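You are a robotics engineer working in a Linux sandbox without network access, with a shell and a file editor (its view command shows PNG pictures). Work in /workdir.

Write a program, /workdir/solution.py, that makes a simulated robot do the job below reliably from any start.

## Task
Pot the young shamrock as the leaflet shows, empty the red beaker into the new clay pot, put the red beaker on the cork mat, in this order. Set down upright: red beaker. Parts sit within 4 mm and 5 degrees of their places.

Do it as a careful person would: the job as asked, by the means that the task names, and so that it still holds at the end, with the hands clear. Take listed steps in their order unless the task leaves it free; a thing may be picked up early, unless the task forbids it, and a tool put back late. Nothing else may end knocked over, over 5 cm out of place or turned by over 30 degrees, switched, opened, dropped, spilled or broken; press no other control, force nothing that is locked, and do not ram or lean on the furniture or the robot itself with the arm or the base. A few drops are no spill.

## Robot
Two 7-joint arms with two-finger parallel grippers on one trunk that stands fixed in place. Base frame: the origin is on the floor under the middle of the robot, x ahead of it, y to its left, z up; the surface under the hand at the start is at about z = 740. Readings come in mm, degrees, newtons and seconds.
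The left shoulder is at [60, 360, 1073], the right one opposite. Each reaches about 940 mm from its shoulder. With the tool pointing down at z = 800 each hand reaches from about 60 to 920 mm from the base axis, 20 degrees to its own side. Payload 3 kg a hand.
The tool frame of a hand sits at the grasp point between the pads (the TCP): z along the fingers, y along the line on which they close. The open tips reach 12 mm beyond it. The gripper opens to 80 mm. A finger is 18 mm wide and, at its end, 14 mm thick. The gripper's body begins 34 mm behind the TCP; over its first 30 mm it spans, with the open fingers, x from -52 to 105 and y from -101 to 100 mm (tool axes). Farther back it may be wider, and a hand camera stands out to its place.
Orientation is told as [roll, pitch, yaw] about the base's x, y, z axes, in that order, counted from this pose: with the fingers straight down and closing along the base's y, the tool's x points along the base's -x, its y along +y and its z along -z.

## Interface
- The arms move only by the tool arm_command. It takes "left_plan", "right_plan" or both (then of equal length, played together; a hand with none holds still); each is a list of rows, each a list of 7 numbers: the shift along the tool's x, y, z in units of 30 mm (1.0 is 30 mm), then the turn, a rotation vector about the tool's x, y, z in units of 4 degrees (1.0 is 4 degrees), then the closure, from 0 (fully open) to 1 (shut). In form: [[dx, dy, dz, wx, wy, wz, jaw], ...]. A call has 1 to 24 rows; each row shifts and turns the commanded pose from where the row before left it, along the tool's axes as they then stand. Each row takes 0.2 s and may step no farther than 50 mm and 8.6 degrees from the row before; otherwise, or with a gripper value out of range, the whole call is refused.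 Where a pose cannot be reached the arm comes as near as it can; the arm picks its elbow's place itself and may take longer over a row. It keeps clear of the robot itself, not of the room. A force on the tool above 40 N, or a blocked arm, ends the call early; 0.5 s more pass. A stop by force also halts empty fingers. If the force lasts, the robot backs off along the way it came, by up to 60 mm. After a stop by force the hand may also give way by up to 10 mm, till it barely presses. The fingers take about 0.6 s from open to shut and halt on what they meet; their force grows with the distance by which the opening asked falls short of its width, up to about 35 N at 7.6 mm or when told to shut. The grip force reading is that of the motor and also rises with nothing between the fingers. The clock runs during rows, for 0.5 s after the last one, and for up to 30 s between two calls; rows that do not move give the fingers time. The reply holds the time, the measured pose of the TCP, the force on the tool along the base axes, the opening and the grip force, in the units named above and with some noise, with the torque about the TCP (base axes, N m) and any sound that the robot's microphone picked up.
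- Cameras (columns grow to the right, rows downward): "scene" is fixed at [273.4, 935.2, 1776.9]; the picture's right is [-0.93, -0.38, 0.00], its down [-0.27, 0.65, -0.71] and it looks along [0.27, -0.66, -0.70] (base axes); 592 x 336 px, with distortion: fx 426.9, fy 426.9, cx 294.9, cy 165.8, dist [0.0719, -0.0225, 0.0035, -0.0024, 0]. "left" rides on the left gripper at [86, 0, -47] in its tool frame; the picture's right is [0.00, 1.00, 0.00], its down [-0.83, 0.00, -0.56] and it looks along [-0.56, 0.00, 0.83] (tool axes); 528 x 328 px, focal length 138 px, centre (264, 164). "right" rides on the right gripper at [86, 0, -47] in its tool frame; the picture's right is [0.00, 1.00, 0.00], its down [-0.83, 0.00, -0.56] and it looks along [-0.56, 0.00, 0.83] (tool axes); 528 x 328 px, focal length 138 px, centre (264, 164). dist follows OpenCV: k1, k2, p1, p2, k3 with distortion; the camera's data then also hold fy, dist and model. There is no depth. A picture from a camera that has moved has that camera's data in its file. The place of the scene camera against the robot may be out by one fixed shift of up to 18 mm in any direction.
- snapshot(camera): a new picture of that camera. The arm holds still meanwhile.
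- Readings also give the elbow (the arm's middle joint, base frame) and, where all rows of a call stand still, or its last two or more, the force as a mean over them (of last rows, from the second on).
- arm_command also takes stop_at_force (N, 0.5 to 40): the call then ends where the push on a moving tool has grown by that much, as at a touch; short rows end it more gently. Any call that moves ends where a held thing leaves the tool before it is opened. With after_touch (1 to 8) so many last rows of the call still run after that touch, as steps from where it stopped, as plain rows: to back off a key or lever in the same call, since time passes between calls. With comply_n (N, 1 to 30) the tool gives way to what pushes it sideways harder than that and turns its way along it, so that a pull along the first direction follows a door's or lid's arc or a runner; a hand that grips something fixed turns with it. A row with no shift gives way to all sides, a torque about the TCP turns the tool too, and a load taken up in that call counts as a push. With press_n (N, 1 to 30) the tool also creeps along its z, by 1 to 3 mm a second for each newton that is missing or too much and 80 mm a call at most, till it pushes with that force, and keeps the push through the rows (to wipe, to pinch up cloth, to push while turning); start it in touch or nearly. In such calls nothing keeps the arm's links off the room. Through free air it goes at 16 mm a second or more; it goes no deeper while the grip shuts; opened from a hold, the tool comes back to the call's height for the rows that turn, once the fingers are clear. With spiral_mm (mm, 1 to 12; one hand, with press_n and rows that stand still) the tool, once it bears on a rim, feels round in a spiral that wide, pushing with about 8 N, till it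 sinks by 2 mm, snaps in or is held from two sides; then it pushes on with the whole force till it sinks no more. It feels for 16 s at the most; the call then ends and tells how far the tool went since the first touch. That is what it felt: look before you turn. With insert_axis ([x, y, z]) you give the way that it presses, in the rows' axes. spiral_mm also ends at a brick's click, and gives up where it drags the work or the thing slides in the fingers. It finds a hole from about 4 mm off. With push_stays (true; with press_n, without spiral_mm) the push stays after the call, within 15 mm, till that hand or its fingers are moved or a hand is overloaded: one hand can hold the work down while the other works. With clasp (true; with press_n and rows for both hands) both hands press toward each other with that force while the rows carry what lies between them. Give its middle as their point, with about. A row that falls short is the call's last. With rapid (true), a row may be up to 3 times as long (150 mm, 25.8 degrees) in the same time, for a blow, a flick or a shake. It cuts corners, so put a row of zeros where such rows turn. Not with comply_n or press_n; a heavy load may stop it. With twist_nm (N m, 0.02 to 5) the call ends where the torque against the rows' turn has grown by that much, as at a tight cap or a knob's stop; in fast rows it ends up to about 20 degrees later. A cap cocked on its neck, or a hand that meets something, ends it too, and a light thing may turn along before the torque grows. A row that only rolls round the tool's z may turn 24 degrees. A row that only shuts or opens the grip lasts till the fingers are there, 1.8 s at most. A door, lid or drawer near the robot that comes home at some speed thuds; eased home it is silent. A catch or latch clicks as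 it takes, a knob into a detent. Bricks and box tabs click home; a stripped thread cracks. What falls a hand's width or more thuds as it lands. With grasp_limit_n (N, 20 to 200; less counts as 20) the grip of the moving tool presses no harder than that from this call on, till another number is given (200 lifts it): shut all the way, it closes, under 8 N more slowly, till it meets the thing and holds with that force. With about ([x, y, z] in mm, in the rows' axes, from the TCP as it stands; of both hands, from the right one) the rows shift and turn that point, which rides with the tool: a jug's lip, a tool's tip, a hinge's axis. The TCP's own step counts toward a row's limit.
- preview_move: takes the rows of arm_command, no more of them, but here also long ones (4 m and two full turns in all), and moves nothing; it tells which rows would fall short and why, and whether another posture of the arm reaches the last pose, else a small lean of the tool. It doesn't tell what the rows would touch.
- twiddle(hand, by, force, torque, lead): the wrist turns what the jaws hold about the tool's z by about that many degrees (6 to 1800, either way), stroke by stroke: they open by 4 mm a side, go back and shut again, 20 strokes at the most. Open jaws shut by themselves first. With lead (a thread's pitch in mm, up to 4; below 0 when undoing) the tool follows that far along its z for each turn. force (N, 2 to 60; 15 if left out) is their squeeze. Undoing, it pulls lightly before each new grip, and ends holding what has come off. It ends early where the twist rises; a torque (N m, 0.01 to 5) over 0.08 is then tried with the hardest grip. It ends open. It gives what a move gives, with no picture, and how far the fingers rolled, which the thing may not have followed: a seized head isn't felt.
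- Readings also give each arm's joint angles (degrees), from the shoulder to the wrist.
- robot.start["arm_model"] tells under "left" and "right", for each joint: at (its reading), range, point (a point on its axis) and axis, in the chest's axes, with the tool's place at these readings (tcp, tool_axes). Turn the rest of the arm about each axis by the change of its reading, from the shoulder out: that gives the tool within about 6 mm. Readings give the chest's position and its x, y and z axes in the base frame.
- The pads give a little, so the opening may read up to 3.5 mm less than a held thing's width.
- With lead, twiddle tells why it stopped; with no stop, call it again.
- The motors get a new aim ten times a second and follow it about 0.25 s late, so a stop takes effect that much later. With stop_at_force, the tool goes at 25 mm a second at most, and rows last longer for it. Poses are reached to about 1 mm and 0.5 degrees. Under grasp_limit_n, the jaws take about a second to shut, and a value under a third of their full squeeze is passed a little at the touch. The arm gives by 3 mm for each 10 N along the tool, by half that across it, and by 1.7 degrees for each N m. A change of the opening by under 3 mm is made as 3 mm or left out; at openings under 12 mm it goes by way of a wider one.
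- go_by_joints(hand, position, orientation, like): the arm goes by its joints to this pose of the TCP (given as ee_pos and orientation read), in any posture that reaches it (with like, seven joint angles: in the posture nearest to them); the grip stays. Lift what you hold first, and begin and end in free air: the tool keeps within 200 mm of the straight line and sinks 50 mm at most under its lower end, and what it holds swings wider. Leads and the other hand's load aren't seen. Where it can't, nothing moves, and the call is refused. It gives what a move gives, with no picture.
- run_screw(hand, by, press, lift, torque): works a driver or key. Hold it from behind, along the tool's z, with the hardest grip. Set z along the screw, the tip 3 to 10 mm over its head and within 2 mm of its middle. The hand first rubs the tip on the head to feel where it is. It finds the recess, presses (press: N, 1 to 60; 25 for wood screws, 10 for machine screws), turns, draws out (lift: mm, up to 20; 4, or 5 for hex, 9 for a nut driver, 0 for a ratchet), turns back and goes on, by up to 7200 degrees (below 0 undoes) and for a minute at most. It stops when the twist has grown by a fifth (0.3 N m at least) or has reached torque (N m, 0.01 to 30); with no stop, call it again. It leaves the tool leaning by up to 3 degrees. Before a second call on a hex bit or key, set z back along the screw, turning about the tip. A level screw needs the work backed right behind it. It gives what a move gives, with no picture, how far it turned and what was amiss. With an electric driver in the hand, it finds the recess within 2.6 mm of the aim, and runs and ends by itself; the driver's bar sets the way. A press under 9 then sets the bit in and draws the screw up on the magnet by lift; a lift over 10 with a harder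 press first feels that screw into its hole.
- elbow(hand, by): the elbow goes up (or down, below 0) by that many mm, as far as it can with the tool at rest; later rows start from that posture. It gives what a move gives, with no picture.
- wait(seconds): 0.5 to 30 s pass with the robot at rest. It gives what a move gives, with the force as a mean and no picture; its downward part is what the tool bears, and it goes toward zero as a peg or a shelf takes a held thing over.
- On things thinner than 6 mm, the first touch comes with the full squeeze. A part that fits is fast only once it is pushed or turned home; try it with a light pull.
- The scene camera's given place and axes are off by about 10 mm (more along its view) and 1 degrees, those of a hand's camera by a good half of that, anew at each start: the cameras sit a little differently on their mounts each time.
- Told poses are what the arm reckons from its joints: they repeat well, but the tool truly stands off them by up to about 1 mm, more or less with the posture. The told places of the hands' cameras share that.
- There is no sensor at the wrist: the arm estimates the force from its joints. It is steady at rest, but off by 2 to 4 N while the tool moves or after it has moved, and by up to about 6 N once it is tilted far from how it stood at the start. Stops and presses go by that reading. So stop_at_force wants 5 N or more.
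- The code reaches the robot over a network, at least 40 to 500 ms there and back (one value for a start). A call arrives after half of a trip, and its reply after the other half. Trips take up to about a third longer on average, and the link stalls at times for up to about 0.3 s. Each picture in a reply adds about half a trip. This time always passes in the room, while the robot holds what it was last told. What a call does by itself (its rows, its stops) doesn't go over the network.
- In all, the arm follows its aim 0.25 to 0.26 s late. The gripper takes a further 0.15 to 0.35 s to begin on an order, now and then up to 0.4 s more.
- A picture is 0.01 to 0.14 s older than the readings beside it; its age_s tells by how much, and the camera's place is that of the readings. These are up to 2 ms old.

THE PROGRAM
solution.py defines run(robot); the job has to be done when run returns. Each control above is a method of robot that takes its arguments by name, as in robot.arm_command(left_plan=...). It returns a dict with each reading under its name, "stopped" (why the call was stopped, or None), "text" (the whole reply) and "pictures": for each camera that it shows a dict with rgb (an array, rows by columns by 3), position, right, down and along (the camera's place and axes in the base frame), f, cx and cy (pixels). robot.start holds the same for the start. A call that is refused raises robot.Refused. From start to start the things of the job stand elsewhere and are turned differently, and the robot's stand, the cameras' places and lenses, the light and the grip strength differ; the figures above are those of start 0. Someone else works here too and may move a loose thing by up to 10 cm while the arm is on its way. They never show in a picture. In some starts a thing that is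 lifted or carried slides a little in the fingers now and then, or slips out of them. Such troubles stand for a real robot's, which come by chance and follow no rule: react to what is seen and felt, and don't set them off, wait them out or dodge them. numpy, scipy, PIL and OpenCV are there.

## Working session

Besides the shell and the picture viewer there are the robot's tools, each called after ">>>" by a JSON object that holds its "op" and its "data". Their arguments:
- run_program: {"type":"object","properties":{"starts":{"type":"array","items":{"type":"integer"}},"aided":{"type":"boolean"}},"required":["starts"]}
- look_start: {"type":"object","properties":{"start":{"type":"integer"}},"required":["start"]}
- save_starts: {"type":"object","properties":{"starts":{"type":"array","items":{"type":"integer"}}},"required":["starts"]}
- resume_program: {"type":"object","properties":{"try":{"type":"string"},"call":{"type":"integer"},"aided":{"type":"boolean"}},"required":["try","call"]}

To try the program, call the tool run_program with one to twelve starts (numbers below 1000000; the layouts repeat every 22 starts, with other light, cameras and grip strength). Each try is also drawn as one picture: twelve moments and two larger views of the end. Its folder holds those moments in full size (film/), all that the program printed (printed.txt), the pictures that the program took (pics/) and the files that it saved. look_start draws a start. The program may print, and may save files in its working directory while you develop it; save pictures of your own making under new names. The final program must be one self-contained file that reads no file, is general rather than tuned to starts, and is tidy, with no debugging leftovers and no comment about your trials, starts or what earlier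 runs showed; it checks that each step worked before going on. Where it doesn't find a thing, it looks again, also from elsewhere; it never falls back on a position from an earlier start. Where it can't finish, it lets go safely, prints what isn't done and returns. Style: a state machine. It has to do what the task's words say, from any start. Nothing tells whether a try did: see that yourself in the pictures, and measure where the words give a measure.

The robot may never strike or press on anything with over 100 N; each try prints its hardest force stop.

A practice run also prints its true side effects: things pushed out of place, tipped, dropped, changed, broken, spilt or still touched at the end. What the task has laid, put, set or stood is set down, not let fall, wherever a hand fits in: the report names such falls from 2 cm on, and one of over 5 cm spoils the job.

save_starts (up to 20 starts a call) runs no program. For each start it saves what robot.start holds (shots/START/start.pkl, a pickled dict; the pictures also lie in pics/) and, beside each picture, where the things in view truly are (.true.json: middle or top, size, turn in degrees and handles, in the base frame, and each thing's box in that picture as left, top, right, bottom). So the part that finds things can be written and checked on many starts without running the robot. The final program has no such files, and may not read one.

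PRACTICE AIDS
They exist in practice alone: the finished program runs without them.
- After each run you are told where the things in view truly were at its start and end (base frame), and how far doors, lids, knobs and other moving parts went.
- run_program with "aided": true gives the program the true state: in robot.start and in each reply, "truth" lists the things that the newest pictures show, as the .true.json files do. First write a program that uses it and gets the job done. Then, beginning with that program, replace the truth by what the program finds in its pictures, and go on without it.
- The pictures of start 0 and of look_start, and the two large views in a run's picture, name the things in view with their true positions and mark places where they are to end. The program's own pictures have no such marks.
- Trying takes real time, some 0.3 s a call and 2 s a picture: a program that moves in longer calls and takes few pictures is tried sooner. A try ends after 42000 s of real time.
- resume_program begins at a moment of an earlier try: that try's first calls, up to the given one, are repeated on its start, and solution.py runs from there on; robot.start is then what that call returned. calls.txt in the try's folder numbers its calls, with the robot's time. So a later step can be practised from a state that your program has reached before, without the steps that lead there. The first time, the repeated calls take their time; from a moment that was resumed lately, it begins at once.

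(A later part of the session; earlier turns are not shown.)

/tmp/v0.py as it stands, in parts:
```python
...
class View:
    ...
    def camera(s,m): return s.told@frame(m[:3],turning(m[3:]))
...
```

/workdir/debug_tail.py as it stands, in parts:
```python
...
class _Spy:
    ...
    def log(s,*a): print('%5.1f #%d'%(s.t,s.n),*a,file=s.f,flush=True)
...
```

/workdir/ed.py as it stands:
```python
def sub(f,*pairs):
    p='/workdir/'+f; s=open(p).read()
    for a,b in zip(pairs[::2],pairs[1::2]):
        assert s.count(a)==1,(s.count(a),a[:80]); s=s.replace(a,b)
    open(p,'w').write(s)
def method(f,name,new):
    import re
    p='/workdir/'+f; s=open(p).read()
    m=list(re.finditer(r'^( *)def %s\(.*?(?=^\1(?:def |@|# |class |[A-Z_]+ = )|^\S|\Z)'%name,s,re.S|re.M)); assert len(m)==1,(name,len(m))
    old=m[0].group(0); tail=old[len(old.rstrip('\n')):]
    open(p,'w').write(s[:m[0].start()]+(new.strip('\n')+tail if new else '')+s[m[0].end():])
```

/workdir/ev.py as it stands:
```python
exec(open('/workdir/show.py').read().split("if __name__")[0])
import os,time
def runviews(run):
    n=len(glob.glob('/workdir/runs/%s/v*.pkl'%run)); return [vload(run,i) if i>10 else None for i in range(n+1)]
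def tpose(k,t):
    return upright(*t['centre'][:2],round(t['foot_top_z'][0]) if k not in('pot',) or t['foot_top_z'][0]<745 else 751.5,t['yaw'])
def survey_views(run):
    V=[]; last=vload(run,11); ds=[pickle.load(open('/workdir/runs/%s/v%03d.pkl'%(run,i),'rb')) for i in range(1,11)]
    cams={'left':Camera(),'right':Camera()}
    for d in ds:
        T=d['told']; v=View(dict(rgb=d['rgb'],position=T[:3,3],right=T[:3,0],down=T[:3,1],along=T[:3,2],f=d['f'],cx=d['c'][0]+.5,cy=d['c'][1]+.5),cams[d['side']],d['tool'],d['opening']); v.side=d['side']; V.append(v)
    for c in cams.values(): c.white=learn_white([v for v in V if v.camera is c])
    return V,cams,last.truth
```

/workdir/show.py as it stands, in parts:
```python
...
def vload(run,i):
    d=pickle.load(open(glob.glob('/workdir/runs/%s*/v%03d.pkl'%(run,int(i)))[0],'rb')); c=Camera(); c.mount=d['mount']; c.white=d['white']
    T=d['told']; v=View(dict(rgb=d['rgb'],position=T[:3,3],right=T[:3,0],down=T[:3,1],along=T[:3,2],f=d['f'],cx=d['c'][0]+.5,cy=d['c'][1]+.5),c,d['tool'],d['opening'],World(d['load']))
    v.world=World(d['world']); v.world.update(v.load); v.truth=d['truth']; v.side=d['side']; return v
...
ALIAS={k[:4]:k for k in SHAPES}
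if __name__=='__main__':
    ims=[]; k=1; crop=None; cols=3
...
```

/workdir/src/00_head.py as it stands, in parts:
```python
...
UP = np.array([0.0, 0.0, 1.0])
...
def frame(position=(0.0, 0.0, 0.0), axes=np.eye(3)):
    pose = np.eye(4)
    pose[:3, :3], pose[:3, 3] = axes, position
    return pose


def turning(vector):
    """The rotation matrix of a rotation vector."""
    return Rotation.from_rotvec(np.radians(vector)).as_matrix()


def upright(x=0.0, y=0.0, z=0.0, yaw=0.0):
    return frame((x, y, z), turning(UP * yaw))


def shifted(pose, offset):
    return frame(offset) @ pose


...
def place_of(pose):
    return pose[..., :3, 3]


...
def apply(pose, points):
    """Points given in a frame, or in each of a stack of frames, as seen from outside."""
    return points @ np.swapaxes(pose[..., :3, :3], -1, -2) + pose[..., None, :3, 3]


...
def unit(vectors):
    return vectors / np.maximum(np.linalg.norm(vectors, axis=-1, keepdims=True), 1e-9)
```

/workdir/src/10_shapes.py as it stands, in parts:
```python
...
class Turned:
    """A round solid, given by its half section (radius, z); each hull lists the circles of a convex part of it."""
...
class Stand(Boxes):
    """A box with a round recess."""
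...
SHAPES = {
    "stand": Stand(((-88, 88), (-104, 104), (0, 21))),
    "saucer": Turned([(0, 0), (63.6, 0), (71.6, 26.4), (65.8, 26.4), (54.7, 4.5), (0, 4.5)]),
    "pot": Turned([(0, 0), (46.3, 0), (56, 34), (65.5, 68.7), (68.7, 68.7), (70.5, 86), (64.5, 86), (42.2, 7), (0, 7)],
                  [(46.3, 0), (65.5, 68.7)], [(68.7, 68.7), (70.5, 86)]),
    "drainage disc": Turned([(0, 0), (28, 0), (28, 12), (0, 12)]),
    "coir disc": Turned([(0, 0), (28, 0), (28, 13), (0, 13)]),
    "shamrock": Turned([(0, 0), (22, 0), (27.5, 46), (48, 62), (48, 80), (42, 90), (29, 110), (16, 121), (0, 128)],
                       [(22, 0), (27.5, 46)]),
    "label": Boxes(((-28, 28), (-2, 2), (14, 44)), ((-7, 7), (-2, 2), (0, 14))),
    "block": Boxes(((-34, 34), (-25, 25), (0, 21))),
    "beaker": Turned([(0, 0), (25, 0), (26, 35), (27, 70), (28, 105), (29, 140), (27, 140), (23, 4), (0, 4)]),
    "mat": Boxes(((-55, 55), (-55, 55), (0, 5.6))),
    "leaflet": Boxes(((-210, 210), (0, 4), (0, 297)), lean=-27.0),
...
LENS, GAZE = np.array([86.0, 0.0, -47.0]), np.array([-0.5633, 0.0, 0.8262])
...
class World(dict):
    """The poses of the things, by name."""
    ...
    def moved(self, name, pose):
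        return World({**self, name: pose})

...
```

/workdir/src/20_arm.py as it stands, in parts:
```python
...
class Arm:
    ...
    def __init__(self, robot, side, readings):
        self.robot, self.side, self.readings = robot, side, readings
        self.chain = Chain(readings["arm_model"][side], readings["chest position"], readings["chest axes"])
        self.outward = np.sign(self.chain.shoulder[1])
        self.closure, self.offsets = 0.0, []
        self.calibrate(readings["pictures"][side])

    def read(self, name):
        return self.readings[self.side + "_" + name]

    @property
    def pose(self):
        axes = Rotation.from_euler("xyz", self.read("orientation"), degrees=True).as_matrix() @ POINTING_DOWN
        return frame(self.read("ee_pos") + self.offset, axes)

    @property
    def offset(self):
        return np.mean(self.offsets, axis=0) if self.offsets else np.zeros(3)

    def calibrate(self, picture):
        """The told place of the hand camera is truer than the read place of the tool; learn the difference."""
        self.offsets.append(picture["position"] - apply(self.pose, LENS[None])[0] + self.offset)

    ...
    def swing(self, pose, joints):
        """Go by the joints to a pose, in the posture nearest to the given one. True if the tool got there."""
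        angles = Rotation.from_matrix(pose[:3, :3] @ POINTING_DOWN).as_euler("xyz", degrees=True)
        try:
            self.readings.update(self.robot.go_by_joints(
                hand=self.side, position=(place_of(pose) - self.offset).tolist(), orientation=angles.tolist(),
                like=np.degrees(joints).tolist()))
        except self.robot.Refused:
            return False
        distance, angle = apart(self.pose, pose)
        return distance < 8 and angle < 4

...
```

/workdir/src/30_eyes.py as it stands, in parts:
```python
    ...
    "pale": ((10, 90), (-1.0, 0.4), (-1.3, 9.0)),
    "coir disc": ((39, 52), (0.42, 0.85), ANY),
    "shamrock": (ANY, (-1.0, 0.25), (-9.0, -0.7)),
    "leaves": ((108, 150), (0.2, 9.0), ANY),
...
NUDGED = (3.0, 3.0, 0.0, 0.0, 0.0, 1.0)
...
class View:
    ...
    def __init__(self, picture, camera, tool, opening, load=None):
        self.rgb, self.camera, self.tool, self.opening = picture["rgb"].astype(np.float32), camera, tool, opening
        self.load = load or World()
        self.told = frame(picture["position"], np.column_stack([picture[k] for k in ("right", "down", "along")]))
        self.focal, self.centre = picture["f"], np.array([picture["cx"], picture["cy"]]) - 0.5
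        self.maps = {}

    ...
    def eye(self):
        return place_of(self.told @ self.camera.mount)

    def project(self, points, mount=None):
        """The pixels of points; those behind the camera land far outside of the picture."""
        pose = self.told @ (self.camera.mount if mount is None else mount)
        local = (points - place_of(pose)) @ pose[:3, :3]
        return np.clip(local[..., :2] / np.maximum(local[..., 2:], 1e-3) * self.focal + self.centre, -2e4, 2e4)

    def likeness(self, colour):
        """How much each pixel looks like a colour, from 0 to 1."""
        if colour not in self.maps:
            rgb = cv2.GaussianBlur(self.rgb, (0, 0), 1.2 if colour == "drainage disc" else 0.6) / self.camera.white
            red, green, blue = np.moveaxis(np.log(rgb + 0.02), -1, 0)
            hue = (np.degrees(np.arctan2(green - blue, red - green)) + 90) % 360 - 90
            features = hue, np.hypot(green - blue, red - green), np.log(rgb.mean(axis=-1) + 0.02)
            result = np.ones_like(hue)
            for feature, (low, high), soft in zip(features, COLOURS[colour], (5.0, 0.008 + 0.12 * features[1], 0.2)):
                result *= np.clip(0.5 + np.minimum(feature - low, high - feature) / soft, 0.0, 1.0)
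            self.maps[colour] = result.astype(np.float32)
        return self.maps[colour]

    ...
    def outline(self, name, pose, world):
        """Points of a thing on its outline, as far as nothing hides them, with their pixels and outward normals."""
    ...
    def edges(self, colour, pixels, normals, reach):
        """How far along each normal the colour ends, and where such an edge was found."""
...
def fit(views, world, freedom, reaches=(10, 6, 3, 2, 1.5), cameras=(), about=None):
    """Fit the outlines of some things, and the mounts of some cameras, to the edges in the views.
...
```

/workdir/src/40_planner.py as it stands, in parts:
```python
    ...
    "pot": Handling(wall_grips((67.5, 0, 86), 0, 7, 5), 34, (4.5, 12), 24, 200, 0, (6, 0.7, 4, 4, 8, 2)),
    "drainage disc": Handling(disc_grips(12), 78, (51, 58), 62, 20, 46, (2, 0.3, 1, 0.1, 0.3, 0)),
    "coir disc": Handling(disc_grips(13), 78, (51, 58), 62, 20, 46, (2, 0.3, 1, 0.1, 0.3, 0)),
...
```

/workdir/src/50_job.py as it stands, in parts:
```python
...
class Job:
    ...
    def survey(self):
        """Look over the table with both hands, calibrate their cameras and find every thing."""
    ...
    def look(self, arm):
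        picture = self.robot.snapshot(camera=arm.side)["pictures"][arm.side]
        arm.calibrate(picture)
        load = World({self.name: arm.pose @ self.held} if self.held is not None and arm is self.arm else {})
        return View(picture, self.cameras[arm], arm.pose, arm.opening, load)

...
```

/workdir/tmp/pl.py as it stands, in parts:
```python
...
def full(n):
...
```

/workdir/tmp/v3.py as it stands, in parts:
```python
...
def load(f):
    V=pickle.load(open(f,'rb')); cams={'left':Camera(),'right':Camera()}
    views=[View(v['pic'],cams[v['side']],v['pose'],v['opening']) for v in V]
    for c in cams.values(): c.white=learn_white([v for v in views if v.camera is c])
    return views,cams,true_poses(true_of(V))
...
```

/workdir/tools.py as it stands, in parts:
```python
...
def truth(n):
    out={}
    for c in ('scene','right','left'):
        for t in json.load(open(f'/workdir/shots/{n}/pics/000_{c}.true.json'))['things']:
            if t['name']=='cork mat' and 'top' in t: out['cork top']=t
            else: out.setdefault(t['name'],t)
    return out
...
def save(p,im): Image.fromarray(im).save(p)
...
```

View /workdir/runs/038_start3/film.png

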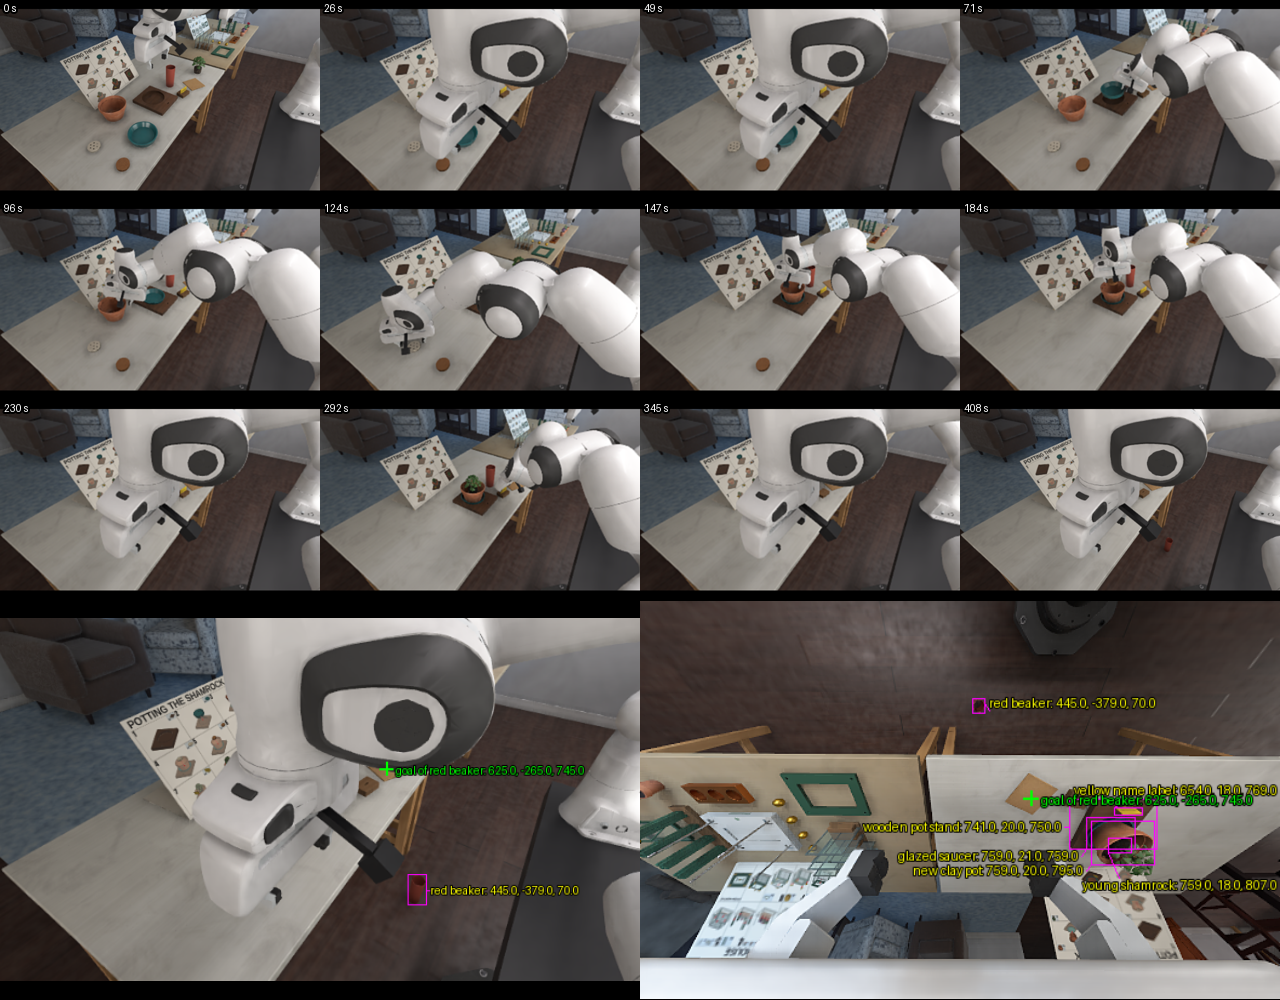

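```bash
cd /workdir && python3 show.py k=1 cols=3 038_start3 13:sauc 14:sauc 16:sauc,stan 21:pot 23:pot,sauc 29:drai,pot 64:beak 66:beak,pot 68:beak,mat
```

```text
(no output)
```

View /workdir/tmp/a.png

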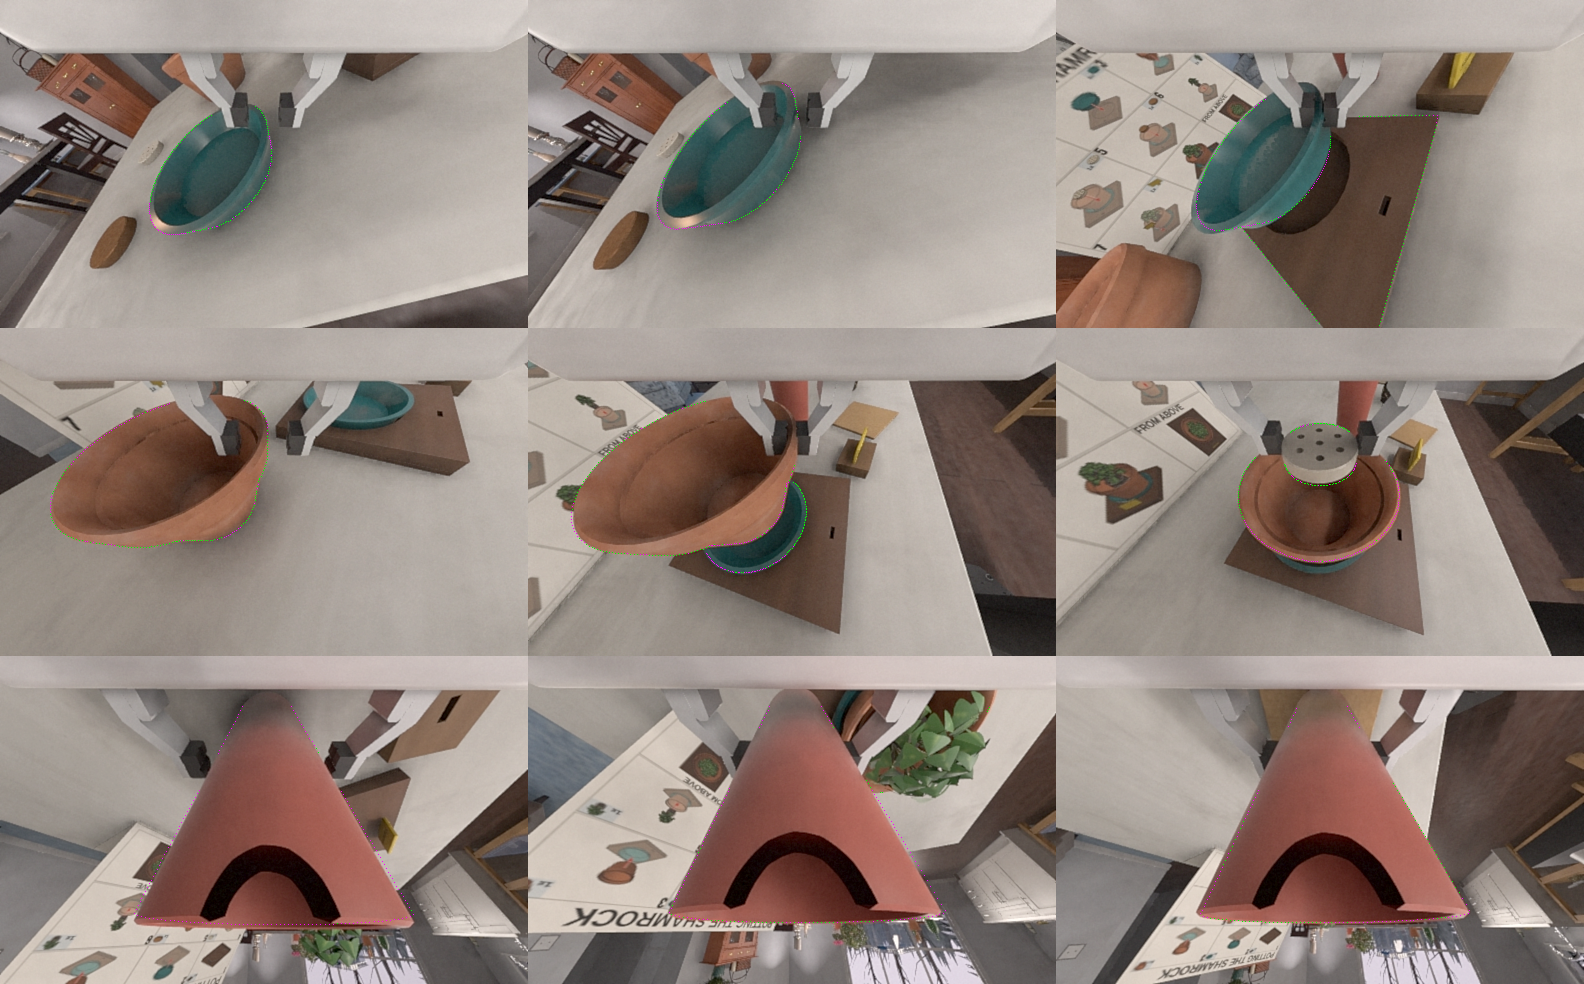

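```bash
cd /workdir && cat > /tmp/z1.py <<'E'
exec(open('/workdir/ev.py').read())
ims=[]
for run,i,n,cr in [('038_start3',24,'pot',56),('038_start3',29,'pot',84),('038_start7',27,'pot',56),('037_start2',None,'drainage disc',56)]:
    if i is None:
        L=[l for l in open('/workdir/runs/%s/log.txt'%run) if 'confirm' in l and 'disc False' in l]; i=int(L[0].split(' v')[1].split()[0]); n=' '.join(L[0].split(' v')[1].split()[1:3]); print(L[0])
    v=vload(run,i); c=v.project(apply(v.world[n],UP[None]*SHAPES[n].height))[0].astype(int); c=np.clip(c,cr,(528-cr,328-cr))
    sl=(slice(c[1]-cr,c[1]+cr),slice(c[0]-cr,c[0]+cr))
    a=np.clip((v.rgb[sl]/255)**.75*255,0,255).astype(np.uint8); b=np.repeat((v.likeness(n)[sl]*255).astype(np.uint8)[...,None],3,2)
    ims.append([cv2.resize(x[::-1,::-1],(392,392),interpolation=cv2.INTER_CUBIC) for x in (a,b)])
save('/workdir/tmp/a.png',np.vstack([np.hstack([p[k] for p in ims]) for k in (0,1)]))
E
python3 /tmp/z1.py
```

```text
184.9 #117 confirm v42 drainage disc False s0.18/26 e(-1.2,1.9,0.0) 
```

View /workdir/tmp/a.png

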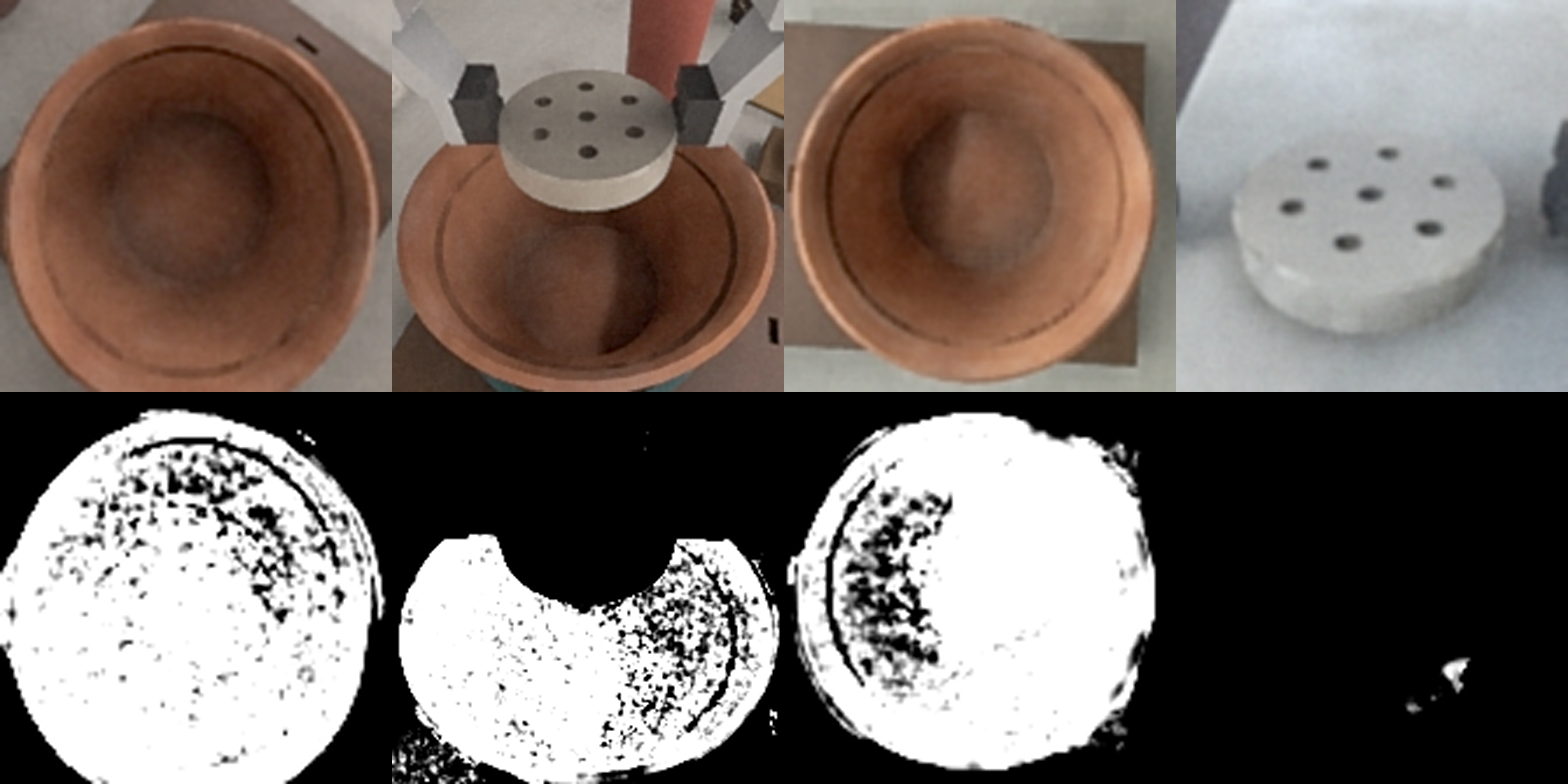

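```bash
cd /workdir && cat > bundle.py <<'E'
exec(open('/workdir/ev.py').read())
import scipy.sparse as sp, scipy.sparse.linalg as spl
NM=['stand','mat','saucer','pot','beaker','drainage disc','coir disc','label']
ZS={'stand':[740],'mat':[740],'saucer':[740,746],'pot':[740,751.5],'beaker':[740,745.6],'drainage disc':[740,759],'coir disc':[740,771],'label':[747],'shamrock':[740,784]}
def tworld(v):
    W=World()
    for k,t in v.truth.items():
        if k=='leaflet': continue
        z=t['centre'][2]-{'shamrock':23}.get(k,SHAPES[k].height/2)
        if k not in v.load:
            for zz in ZS.get(k,[740]):
                if abs(z-zz)<1.6: z=zz
        W[k]=upright(*t['centre'][:2],z,t['yaw'])
    return W
def loadrun(run):
    fs=sorted(glob.glob('/workdir/runs/%s/v*.pkl'%run)); ref={}; V=[]; cams={}
    for f in fs[::-1]:
        v=vload(run,int(f[-7:-4])); v.i=int(f[-7:-4]); v.run=run
        v.camera=cams.setdefault(v.side,v.camera)
        v.tool=frame(place_of(v.told)-v.tool[:3,:3]@LENS,v.tool[:3,:3]); V.append(v)
    V=V[::-1]
    for v in V[:10]: v.truth={**V[10].truth,**v.truth}
    for v in V: v.W=tworld(v)
    for c in cams.values(): c.survey=c.mount.copy(); c.off=np.zeros(3)
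    return V,cams
def shape_basis(n,P):
    # returns dict param -> displacement (N,3) in the thing's frame
    out={}
    if isinstance(SHAPES[n],Turned):
        circ={'saucer':[(63.6,0),(71.6,26.4)],'pot':[(46.3,0),(65.5,68.7),(68.7,68.7),(70.5,86)],'beaker':[(25,0),(29,140)],'drainage disc':[(28,0),(28,12)],'coir disc':[(28,0),(28,13)]}[n]
        rad=unit(P*(1,1,0)); r=np.hypot(P[:,0],P[:,1])
        for a in range(0,len(circ),2):
            m=np.ones(len(P)) if len(circ)==2 else ((r>67.2)==(a==2))*1.0
            s=np.clip((P[:,2]-circ[a][1])/(circ[a+1][1]-circ[a][1]),0,1)
            for k,w in ((a,1-s),(a+1,s)):
                out['r%d'%k]=rad*(w*m)[:,None]
                if k: out['z%d'%k]=UP*(w*m)[:,None]
    else:
        h=SHAPES[n].hulls[0]; ext=h.max(0)
        out['x']=P*(1,0,0)/ext[0]; out['y']=P*(0,1,0)/ext[1]; out['z']=P*(0,0,1)/ext[2]
    return out
def bundle(runs,shapes=True,names=NM,reaches=(3,2,1.5),verbose=True):
    idx={}; prior=[]
    def col(key,s):
        if key not in idx: idx[key]=len(prior); prior.append(s)
        return idx[key]
    val={}
    for reach in reaches:
        R=[];C=[];D=[];E=[];Wt=[];meta=[];n0=0
        for V,cams in runs:
            for v in V:
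                for n in names:
                    if n not in v.W or v.truth[n]['tilt']>1: continue
                    key=(v.run,n,tuple(v.truth[n]['centre']),v.truth[n]['yaw'])+((v.i,) if n in v.load else ())
                    sig=[.35,.35,.35 if n in v.load else .02,.7 if n in v.load else .01,.7 if n in v.load else .01,.3]
                    d=np.array([val.get(key+(a,),0) for a in range(6)])
                    P=shifted(v.W[n],d[:3]-v.camera.off)@frame(axes=turning(d[3:]))
                    if np.linalg.norm(place_of(P)-v.eye)>420: continue
                    X,u,N=v.outline(n,P,v.W)
                    if len(X)<8: continue
                    Y=apply(P,X); zoom=np.maximum(1,v.focal/np.linalg.norm(Y-v.eye,axis=1))
                    s,ok=v.edges(n,u,N,reach*np.median(zoom))
                    if ok.sum()<8: continue
                    X,u,N,Y,s,zoom=[a[ok][::2] for a in (X,u,N,Y,s,zoom)]; T=v.told@v.camera.mount
                    G=np.column_stack([np.sum((v.project(Y+.1*e)-u)*N,1)/.1 for e in np.eye(3)]); L=(Y-T[:3,3])@T[:3,:3]; Gl=G@T[:3,:3]
                    cols={}
                    for a in range(3):
                        cols[key+(a,),sig[a]]=G[:,a]; cols[key+(a+3,),sig[a+3]]=np.cross(X,G@P[:3,:3])[:,a]*np.pi/180
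                        cols[(v.run,v.side,'m',a),8]=-Gl[:,a]; cols[(v.run,v.side,'m',a+3),1]=-np.cross(L,Gl)[:,a]*np.pi/180
                        cols[(v.run,v.side,'off',a),1]=-G[:,a]
                        cols[(v.run,v.i,'j',a),.3]=-G[:,a]
                    e=-s.copy()
                    if shapes:
                        for k,B in shape_basis(n,X).items(): cols[('shape',n,k),2]=np.sum(B*(G@P[:3,:3]),1)
                        cols[('shape',n,'px'),1]=np.ones(len(X))
                    for (k,sg),c in cols.items():
                        if k[0]=='shape' or k[2]=='j': e+=c*val.get(k,0)
                        R.append(n0+np.arange(len(X))); C.append(np.full(len(X),col(k,sg))); D.append(c/zoom)
                    E.append(e/zoom); meta.append((v,n,X,n0,len(X))); n0+=len(X)
        A=sp.csr_matrix((np.concatenate(D),(np.concatenate(R),np.concatenate(C))),shape=(n0,len(prior))); e=np.concatenate(E); x0=np.array([val.get(k,0) for k in idx]); pw=1/np.array(prior)**2; dx=np.zeros(len(x0))
        for sc in (1,.5,.4,.3):
            w=1/(1+((e+A@dx)/sc)**2); AW=A.T.multiply(w).tocsr()
            dx=-spl.spsolve((AW@A+sp.diags(pw)).tocsc(),AW@e+pw*x0)
        for k,i in idx.items(): val[k]=x0[i]+dx[i]
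        for V,cams in runs:
            for s,c in cams.items():
                m=np.array([val.get((V[0].run,s,'m',a),0) for a in range(6)]); c.mount=c.survey@frame(m[:3],turning(m[3:])); c.off=np.array([val.get((V[0].run,s,'off',a),0) for a in range(3)]); c.m=m
        res=e+A@dx
    if verbose:
        for n in names:
            r=np.concatenate([res[a:a+b] for v,m,X,a,b in meta if m==n]); print(n,len(r),'mad %.2f out %.2f'%(np.median(abs(r)),np.mean(abs(r)>.9)),{k[2]:round(float(x),2) for k,x in val.items() if k[:2]==('shape',n)})
        for V,cams in runs: print(V[0].run,*[(s,np.round(c.m,2).tolist(),np.round(c.off,1).tolist()) for s,c in cams.items()])
    return val,meta,res
RUNS=['036_start3','036_start4','037_start2','037_start7','038_start3','038_start4','038_start7']
if __name__=='__main__':
    t=time.time(); runs=[loadrun(r) for r in RUNS]; val,meta,res=bundle(runs); print(time.time()-t)
    pickle.dump(({(V[0].run,s):(c.mount,c.off) for V,cams in runs for s,c in cams.items()},val),open('/workdir/tmp/bundle.pkl','wb'))
E
sed -i 's/self.maps\[colour\] = result.astype(np.float32)/self.maps[colour] = result.astype(np.float32)/' src/30_eyes.py
cat > /tmp/mem.py <<'E'
E
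python3 - <<'E'
import re
s=open('/workdir/bundle.py').read()
s=s.replace("                    E.append(e/zoom); meta.append((v,n,X,n0,len(X))); n0+=len(X)\n","                    E.append(e/zoom); meta.append((v,n,X,n0,len(X))); n0+=len(X)\n                v.maps={}\n")
s=s.replace("v.camera=cams.setdefault(v.side,v.camera)","v.camera=cams.setdefault(v.side,v.camera)")
open('/workdir/bundle.py','w').write(s)
E
python3 bundle.py
```

```text
stand 13953 mad 0.12 out 0.01 {'x': -0.19, 'y': -0.12, 'z': -0.69, 'px': -0.11}
mat 7043 mad 0.16 out 0.04 {'x': -0.05, 'y': -0.26, 'z': -0.8, 'px': -0.08}
saucer 8262 mad 0.17 out 0.03 {'r0': 0.6, 'r1': 0.01, 'z1': -0.14, 'px': -0.05}
pot 12779 mad 0.23 out 0.09 {'r0': 0.6, 'r1': 0.51, 'z1': -0.14, 'r2': 0.13, 'z2': -0.1, 'r3': 0.15, 'z3': -0.61, 'px': 0.1}
beaker 9487 mad 0.24 out 0.08 {'r0': 1.36, 'r1': 0.66, 'z1': -0.25, 'px': -0.31}
drainage disc 4477 mad 0.23 out 0.09 {'r0': -0.15, 'r1': -0.12, 'z1': -0.91, 'px': -0.13}
coir disc 5203 mad 0.17 out 0.03 {'r0': -0.19, 'r1': -0.16, 'z1': -1.06, 'px': -0.11}
label 5603 mad 0.21 out 0.04 {'x': -0.42, 'y': -0.14, 'z': -0.7, 'px': 0.08}
036_start3 ('right', [0.28, 0.93, 1.04, 0.15, -0.0, 0.07], [0.3, -0.9, -0.2]) ('left', [0.07, 0.37, 1.76, 0.17, -0.03, 0.05], [0.8, -0.7, 0.5])
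036_start4 ('right', [0.32, 0.48, -0.01, -0.04, -0.01, 0.12], [0.4, -0.7, -1.2]) ('left', [0.29, -1.18, 0.84, -0.11, -0.04, 0.05], [1.1, -0.5, 0.4])
037_start2 ('left', [-0.41, -0.6, 2.08, 0.0, -0.05, -0.01], [0.7, 1.2, 0.7]) ('right', [-0.0, 0.76, -0.04, 0.11, 0.04, 0.03], [0.6, 0.1, -1.1])
037_start7 ('left', [-0.35, 0.8, 1.37, 0.23, 0.05, -0.05], [-0.2, 0.8, 0.6]) ('right', [0.37, -0.21, 0.34, -0.05, -0.06, -0.01], [0.3, 0.6, -0.6])
038_start3 ('right', [0.32, 0.89, 0.59, 0.14, -0.01, 0.02], [0.5, -0.8, -1.0]) ('left', [-0.24, 0.11, 1.79, 0.14, -0.01, 0.05], [0.9, -0.7, 0.7])
038_start4 ('right', [0.07, 0.49, 0.36, -0.03, 0.01, 0.07], [0.4, -0.8, -1.0]) ('left', [-0.05, -0.69, 0.53, -0.05, -0.01, 0.04], [1.2, -0.4, 0.0])
038_start7 ('right', [0.38, 0.17, 0.58, 0.03, -0.07, -0.08], [0.5, 0.8, -1.2]) ('left', [-0.48, 0.74, 1.66, 0.19, 0.04, -0.07], [-0.2, 0.9, 0.7])
69.99495100975037
```

```bash
cd /workdir && cat > /tmp/b2.py <<'E'
exec(open('/workdir/bundle.py').read().split("if __name__=='__main__'")[0])
for run in ['036_start3','036_start4','037_start2','037_start3','037_start7','038_start3','038_start4','038_start7']:
    bias={'start3':{'left':(-.7,.9,-.63),'right':(.2,.8,1.15)},'start4':{'left':(-.58,.91,-.58),'right':(0,.54,.96)},'start2':{'left':(-1.09,-.61,-.87),'right':(-.84,.18,1.39)},'start7':{'left':(.48,-1.11,-.56),'right':(-.14,-.8,1.16)}}[run[4:]]
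    a=[];b=[]
    for f in sorted(glob.glob('/workdir/runs/%s/v*.pkl'%run)):
        d=pickle.load(open(f,'rb'))
        for n in d['load']:
            if 'disc' in n or n in('label','beaker'):
                y=d['tool'][:3,1]; c=np.array(d['truth'][n]['centre']); t=place_of(d['told'])-d['tool'][:3,:3]@LENS
                a.append((c-t)@y); b.append((c-t+bias[d['side']])@y)
    print(run,len(a),'rms told %.2f ee %.2f'%(np.sqrt(np.mean(np.square(a))),np.sqrt(np.mean(np.square(b)))))
E
python3 /tmp/b2.py
```

```text
036_start3 3 rms told 0.44 ee 0.33
036_start4 7 rms told 0.85 ee 0.36
037_start2 5 rms told 0.83 ee 0.82
037_start3 8 rms told 0.88 ee 0.32
037_start7 5 rms told 0.61 ee 0.49
038_start3 13 rms told 0.66 ee 0.43
038_start4 14 rms told 0.68 ee 0.48
038_start7 13 rms told 0.84 ee 0.44
```

```bash
cd /workdir && python3 - <<'E'
from ed import *
sub('src/20_arm.py','''        self.closure, self.offsets = 0.0, []
        self.calibrate(readings["pictures"][side])
''','''        self.closure = 0.0
''','frame(self.read("ee_pos") + self.offset, axes)','frame(self.read("ee_pos"), axes)','''            self.readings.update(self.robot.go_by_joints(
                hand=self.side, position=(place_of(pose) - self.offset).tolist(), orientation=angles.tolist(),
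                like=np.degrees(joints).tolist()))
''','''            self.readings.update(self.robot.go_by_joints(hand=self.side, position=place_of(pose).tolist(),
                                                         orientation=angles.tolist(),
                                                         like=np.degrees(joints).tolist()))
''')
method('src/20_arm.py','calibrate','')
s=open('src/20_arm.py').read(); a=s.index('    @property\n    def offset'); b=s.index('    @property\n    def joints'); open('src/20_arm.py','w').write(s[:a]+s[b:])
sub('src/50_job.py','        arm.calibrate(picture)\n','')
sub('src/30_eyes.py','''        self.told = frame(picture["position"], np.column_stack([picture[k] for k in ("right", "down", "along")]))
''','''        self.told = frame(apply(tool, LENS[None])[0], np.column_stack([picture[k] for k in ("right", "down", "along")]))
''')
sub('src/10_shapes.py','Stand(((-88, 88), (-104, 104), (0, 21)))','Stand(((-87.7, 87.7), (-103.7, 103.7), (0, 20.2)))',
'(63.6, 0), (71.6, 26.4), (65.8, 26.4)','(64.2, 0), (71.55, 26.2), (65.8, 26.2)',
'''Turned([(0, 0), (46.3, 0), (56, 34), (65.5, 68.7), (68.7, 68.7), (70.5, 86), (64.5, 86), (42.2, 7), (0, 7)],
                  [(46.3, 0), (65.5, 68.7)], [(68.7, 68.7), (70.5, 86)])''','''Turned([(0, 0), (47, 0), (56, 34), (66, 68.6), (69, 68.6), (70.7, 85.4), (64.5, 85.4), (42.2, 7), (0, 7)],
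                  [(47, 0), (66, 68.6)], [(69, 68.6), (70.7, 85.4)])''',
'(28, 0), (28, 12), (0, 12)','(27.7, 0), (27.7, 11), (0, 11)','(28, 0), (28, 13), (0, 13)','(27.7, 0), (27.7, 12), (0, 12)',
'((-28, 28), (-2, 2), (14, 44))','((-27.7, 27.7), (-2, 2), (14, 43.4))',
'(25, 0), (26, 35), (27, 70), (28, 105), (29, 140), (27, 140)','(25.8, 0), (26.7, 35), (27.6, 70), (28.5, 105), (29.4, 139.7), (27, 139.7)',
'((-55, 55), (-55, 55), (0, 5.6))','((-54.8, 54.8), (-54.8, 54.8), (0, 5))')
sub('bundle.py',"        v.tool=frame(place_of(v.told)-v.tool[:3,:3]@LENS,v.tool[:3,:3]); V.append(v)\n","""        if run[:3]=='038': b=BIAS[run[4:]][v.side]; v.tool=shifted(v.tool,-np.array(b)); v.told=shifted(v.told,-np.array(b))
        V.append(v)
""","def loadrun(run):","""BIAS={'start3':{'left':(-.7,.9,-.63),'right':(.2,.8,1.15)},'start4':{'left':(-.58,.91,-.58),'right':(0,.54,.96)},'start7':{'left':(.48,-1.11,-.56),'right':(-.14,-.8,1.16)}}
def loadrun(run):""",
"{'saucer':[(63.6,0),(71.6,26.4)],'pot':[(46.3,0),(65.5,68.7),(68.7,68.7),(70.5,86)],'beaker':[(25,0),(29,140)],'drainage disc':[(28,0),(28,12)],'coir disc':[(28,0),(28,13)]}","{'saucer':[(63.6,0),(71.6,26.2)],'pot':[(46.3,0),(65.5,68.6),(68.7,68.6),(70.5,85.4)],'beaker':[(25,0),(29,139.7)],'drainage disc':[(28,0),(28,11)],'coir disc':[(28,0),(28,12)]}",
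"cols[('shape',n,'px'),1]=np.ones(len(X))","pass","'off',a),1]","'off',a),.3]","z=t['centre'][2]-{'shamrock':23}.get(k,SHAPES[k].height/2)","z=t['centre'][2]-{'shamrock':23,'drainage disc':5.7,'coir disc':6.5}.get(k,SHAPES[k].height/2)")
E
sed -n 36,52p src/20_arm.py >/dev/null; python3 bundle.py
cat > /tmp/e1.py <<'E'
exec(open('/workdir/bundle.py').read().split("if __name__=='__main__'")[0])
def calibrated(names=RUNS):
    M,val=pickle.load(open('/workdir/tmp/bundle.pkl','rb')); out=[]
    for r in names:
        V,cams=loadrun(r)
        for s,c in cams.items(): c.mount,c.off=M[r,s]
        for v in V:
            for n in NM:
                if n in v.W:
                    key=(v.run,n,tuple(v.truth[n]['centre']),v.truth[n]['yaw'])+((v.i,) if n in v.load else ())
                    v.W[n]=shifted(v.W[n],np.array([val.get(key+(a,),0) for a in range(3)])-v.camera.off)
        out+=V
    return out
def evalfit(V,n,maxd=260):
    rng=np.random.default_rng(0); G={}
    for v in V:
        if n not in v.W or n in v.load or v.truth[n]['tilt']>1 or v.i<=10: continue
        P=v.W[n]; top=place_of(P)+UP*SHAPES[n].height; d=v.eye-top
        if np.linalg.norm(d)>maxd: continue
        W=v.W.moved(n,shifted(P,rng.normal(0,1.5,3)*(1,1,0))); 
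        if len(v.outline(n,P,W)[0])<40: continue
        r=fit([v],W,{n:NUDGED},(6,4,2,1.5))[n]; v.maps={}
        k=('seated' if P[2,3]>744 else 'table','top' if np.linalg.norm(d[:2])<25 else 'load' if v.load else 'near' if np.linalg.norm(d)<140 else 'far')
        G.setdefault(k,[]).append((np.linalg.norm(place_of(r.pose-P)),r.support,v.run[2:3]+v.run[9:],v.i))
    for k,a in sorted(G.items()):
        e=np.array([x[0] for x in a]); print(n,k,len(a),'rms %.2f'%np.sqrt(np.mean(e**2)),'sup min %.2f med %.2f'%(min(x[1] for x in a),np.median([x[1] for x in a])),[('%.1f'%x[0],)+x[2:] for x in sorted(a)[-3:]])
if __name__=='__main__':
    V=calibrated()
    for n in sys.argv[1:] or NM: evalfit(V,n)
E
python3 /tmp/e1.py
```

```text
stand 14081 mad 0.13 out 0.01 {'x': -0.08, 'y': -0.01, 'z': 0.09}
mat 7095 mad 0.17 out 0.06 {'x': -0.07, 'y': -0.31, 'z': -0.21}
saucer 8231 mad 0.18 out 0.03 {'r0': -0.07, 'r1': -0.03, 'z1': 0.11}
pot 13106 mad 0.23 out 0.08 {'r0': 0.18, 'r1': 0.07, 'z1': -0.02, 'r2': -0.1, 'z2': -0.04, 'r3': 0.09, 'z3': -0.24}
beaker 9902 mad 0.25 out 0.06 {'r0': -0.02, 'r1': 0.14, 'z1': -0.2}
drainage disc 4478 mad 0.22 out 0.07 {'r0': 0.03, 'r1': 0.04, 'z1': -0.16}
coir disc 5465 mad 0.17 out 0.04 {'r0': -0.01, 'r1': -0.01, 'z1': -0.14}
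label 5780 mad 0.21 out 0.06 {'x': -0.1, 'y': -0.03, 'z': -0.27}
036_start3 ('right', [0.66, 1.28, 0.35, 0.07, -0.05, 0.08], [0.2, -0.3, 0.0]) ('left', [0.04, 0.64, 1.66, 0.16, -0.02, 0.06], [0.0, 0.2, -0.3])
036_start4 ('right', [0.47, 0.69, -0.04, -0.08, -0.05, 0.14], [0.2, 0.0, -0.4]) ('left', [0.15, -0.97, 0.84, -0.12, -0.04, 0.07], [0.3, 0.3, -0.3])
037_start2 ('left', [-0.38, -0.51, 2.25, -0.02, -0.05, -0.0], [-0.4, 0.6, -0.2]) ('right', [0.07, 0.87, -0.41, 0.05, 0.05, 0.0], [-0.1, 0.1, -0.1])
037_start7 ('left', [-0.25, 1.03, 1.28, 0.19, 0.02, -0.04], [0.2, -0.1, -0.1]) ('right', [0.54, 0.13, -0.12, -0.05, -0.06, -0.01], [0.1, -0.1, 0.1])
038_start3 ('right', [0.36, 1.02, 0.55, 0.09, -0.02, 0.01], [0.5, 0.1, -0.1]) ('left', [-0.18, 0.38, 1.85, 0.14, -0.01, 0.05], [0.1, 0.3, -0.1])
038_start4 ('right', [0.27, 0.68, 0.42, -0.08, -0.02, 0.04], [0.3, -0.2, -0.2]) ('left', [-0.13, -0.62, 0.79, -0.07, -0.0, 0.05], [0.4, 0.4, -0.4])
038_start7 ('right', [0.36, 0.29, 0.65, 0.0, -0.06, -0.08], [0.2, -0.1, -0.2]) ('left', [-0.52, 1.09, 1.5, 0.18, 0.04, -0.06], [0.3, -0.1, -0.1])
69.88772559165955
stand ('table', 'far') 14 rms 0.42 sup min 0.44 med 0.92 [('0.6', '83', 53), ('0.6', '64', 43), ('0.8', '83', 52)]
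stand ('table', 'load') 58 rms 1.26 sup min 0.29 med 0.97 [('4.1', '72', 17), ('4.7', '87', 31), ('5.1', '72', 16)]
stand ('table', 'top') 20 rms 0.42 sup min 0.63 med 0.92 [('0.7', '64', 36), ('0.7', '83', 37), ('0.9', '84', 31)]
mat ('table', 'far') 11 rms 1.05 sup min 0.85 med 0.94 [('1.1', '84', 46), ('1.8', '84', 47), ('2.2', '64', 54)]
mat ('table', 'load') 4 rms 0.97 sup min 0.82 med 0.93 [('0.6', '83', 54), ('0.7', '64', 55), ('1.7', '84', 48)]
saucer ('seated', 'far') 5 rms 0.91 sup min 0.04 med 0.96 [('0.4', '64', 48), ('0.4', '64', 44), ('1.9', '87', 43)]
saucer ('seated', 'load') 35 rms 0.38 sup min 0.24 med 0.93 [('0.7', '72', 38), ('0.8', '83', 36), ('0.9', '72', 76)]
saucer ('seated', 'top') 7 rms 0.34 sup min 1.00 med 1.00 [('0.3', '87', 20), ('0.3', '84', 18), ('0.7', '72', 18)]
saucer ('table', 'far') 13 rms 0.54 sup min 0.77 med 0.91 [('0.6', '72', 12), ('0.8', '84', 13), ('1.2', '63', 18)]
saucer ('table', 'near') 9 rms 0.66 sup min 0.69 med 0.78 [('0.7', '87', 12), ('0.8', '63', 19), ('0.9', '63', 13)]
saucer ('table', 'top') 1 rms 0.34 sup min 1.00 med 1.00 [('0.3', '63', 17)]
pot ('seated', 'far') 8 rms 2.36 sup min 0.62 med 0.73 [('1.7', '87', 42), ('4.1', '83', 63), ('4.9', '87', 43)]
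pot ('seated', 'load') 34 rms 0.78 sup min 0.55 med 0.80 [('1.6', '64', 56), ('1.9', '84', 49), ('3.0', '87', 44)]
pot ('seated', 'near') 2 rms 0.20 sup min 0.58 med 0.62 [('0.2', '64', 49), ('0.2', '64', 44)]
pot ('seated', 'top') 26 rms 0.79 sup min 0.56 med 0.85 [('0.8', '72', 39), ('2.2', '64', 22), ('2.4', '84', 24)]
pot ('table', 'far') 13 rms 0.36 sup min 0.60 med 0.83 [('0.5', '64', 18), ('0.5', '84', 19), ('0.7', '77', 19)]
pot ('table', 'near') 18 rms 0.26 sup min 0.45 med 0.70 [('0.4', '72', 30), ('0.4', '87', 22), ('0.4', '84', 20)]
beaker ('table', 'far') 43 rms 1.23 sup min 0.55 med 0.69 [('1.7', '83', 57), ('3.1', '83', 18), ('5.6', '83', 37)]
beaker ('table', 'load') 2 rms 0.98 sup min 0.87 med 0.93 [('0.4', '64', 34), ('1.3', '83', 36)]
beaker ('table', 'near') 38 rms 0.70 sup min 0.46 med 0.62 [('1.1', '64', 66), ('1.1', '87', 58), ('1.1', '83', 61)]
drainage disc ('seated', 'load') 10 rms 2.35 sup min 0.00 med 0.68 [('3.1', '64', 40), ('3.1', '64', 41), ('3.3', '64', 34)]
drainage disc ('seated', 'top') 7 rms 0.43 sup min 1.00 med 1.00 [('0.4', '64', 30), ('0.5', '72', 56), ('0.5', '77', 30)]
drainage disc ('table', 'far') 2 rms 2.35 sup min 0.36 med 0.62 [('0.5', '64', 23), ('3.3', '63', 18)]
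drainage disc ('table', 'load') 2 rms 1.92 sup min 0.60 med 0.67 [('0.2', '87', 25), ('2.7', '87', 26)]
drainage disc ('table', 'near') 28 rms 1.59 sup min 0.14 med 0.71 [('1.8', '72', 42), ('2.5', '72', 47), ('7.4', '72', 52)]
coir disc ('seated', 'load') 9 rms 3.21 sup min 0.44 med 0.73 [('3.6', '83', 49), ('3.9', '64', 40), ('6.3', '64', 50)]
coir disc ('seated', 'top') 6 rms 0.58 sup min 0.90 med 0.95 [('0.7', '64', 36), ('0.7', '83', 37), ('0.9', '87', 40)]
coir disc ('table', 'far') 19 rms 1.26 sup min 0.20 med 0.72 [('2.1', '84', 12), ('2.4', '72', 12), ('2.6', '72', 41)]
coir disc ('table', 'load') 8 rms 0.61 sup min 0.62 med 0.92 [('0.7', '64', 14), ('0.8', '63', 14), ('0.9', '64', 28)]
coir disc ('table', 'near') 30 rms 1.45 sup min 0.28 med 0.88 [('3.6', '72', 69), ('4.2', '72', 59), ('4.3', '72', 64)]
coir disc ('table', 'top') 2 rms 0.55 sup min 0.97 med 0.97 [('0.5', '84', 19), ('0.6', '84', 20)]
label ('seated', 'far') 11 rms 0.52 sup min 0.28 med 0.91 [('0.5', '87', 52), ('0.6', '64', 57), ('1.3', '83', 64)]
label ('seated', 'load') 12 rms 0.83 sup min 0.84 med 0.93 [('1.1', '87', 31), ('1.2', '72', 16), ('1.3', '63', 26)]
label ('seated', 'near') 11 rms 0.45 sup min 0.68 med 0.97 [('0.5', '64', 53), ('0.6', '84', 46), ('0.8', '87', 49)]
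```

```bash
cd /workdir && cat > /tmp/z2.py <<'E'
exec(open('/tmp/e1.py').read().split("if __name__=='__main__':\n    V=")[0])
def zooms(items,size=260):
    M,val=pickle.load(open('/workdir/tmp/bundle.pkl','rb')); ims=[]
    for run,i,n in items:
        v=vload(run,i); n=ALIAS[n]
        if (run,v.side) in M: v.camera.mount=M[run,v.side][0]
        W=tworld(v); px=v.project(apply(W[n],SHAPES[n].skin)); px=px[(px>0).all(1)&(px<(528,328)).all(1)]; cr=int(min(160,np.ptp(px,axis=0).max()/2+10)); c=np.clip((px.max(0)+px.min(0))/2,cr,(528-cr,328-cr)).astype(int)
        sl=(slice(c[1]-cr,c[1]+cr),slice(c[0]-cr,c[0]+cr)); k=size/2/cr
        a=np.clip((v.rgb[sl]/255)**.75*255,0,255).astype(np.uint8); b=np.repeat((v.likeness(n)[sl]*200).astype(np.uint8)[...,None],3,2)
        a,b=[cv2.resize(x,(size,size),interpolation=cv2.INTER_CUBIC) for x in (a,b)]
        X,u,N=v.outline(n,W[n],W); s,ok=v.edges(n,u,N,5)
        for p,o,t in zip(u+s[:,None]*N*ok[:,None],ok,s): cv2.circle(b,tuple(np.rint((p-c+cr+.5)*k-.5).astype(int).tolist()),1,(0,255,0) if o and abs(t)<.9 else (255,0,0) if o else (0,100,255),-1)
        ims.append([x[::-1,::-1] for x in (a,b)])
    save('/workdir/tmp/a.png',np.vstack([np.hstack([p[k] for p in ims]) for k in (0,1)]))
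if __name__=='__main__':
    zooms([('03'+a.split(':')[0][0]+'_start'+a.split(':')[0][1:],int(a.split(':')[1]),a.split(':')[2]) for a in sys.argv[1:]])
E
python3 /tmp/z2.py 72:16:stan 87:31:stan 84:24:pot 87:44:pot 72:64:coir 84:12:coir
```

```text
(no output)
```

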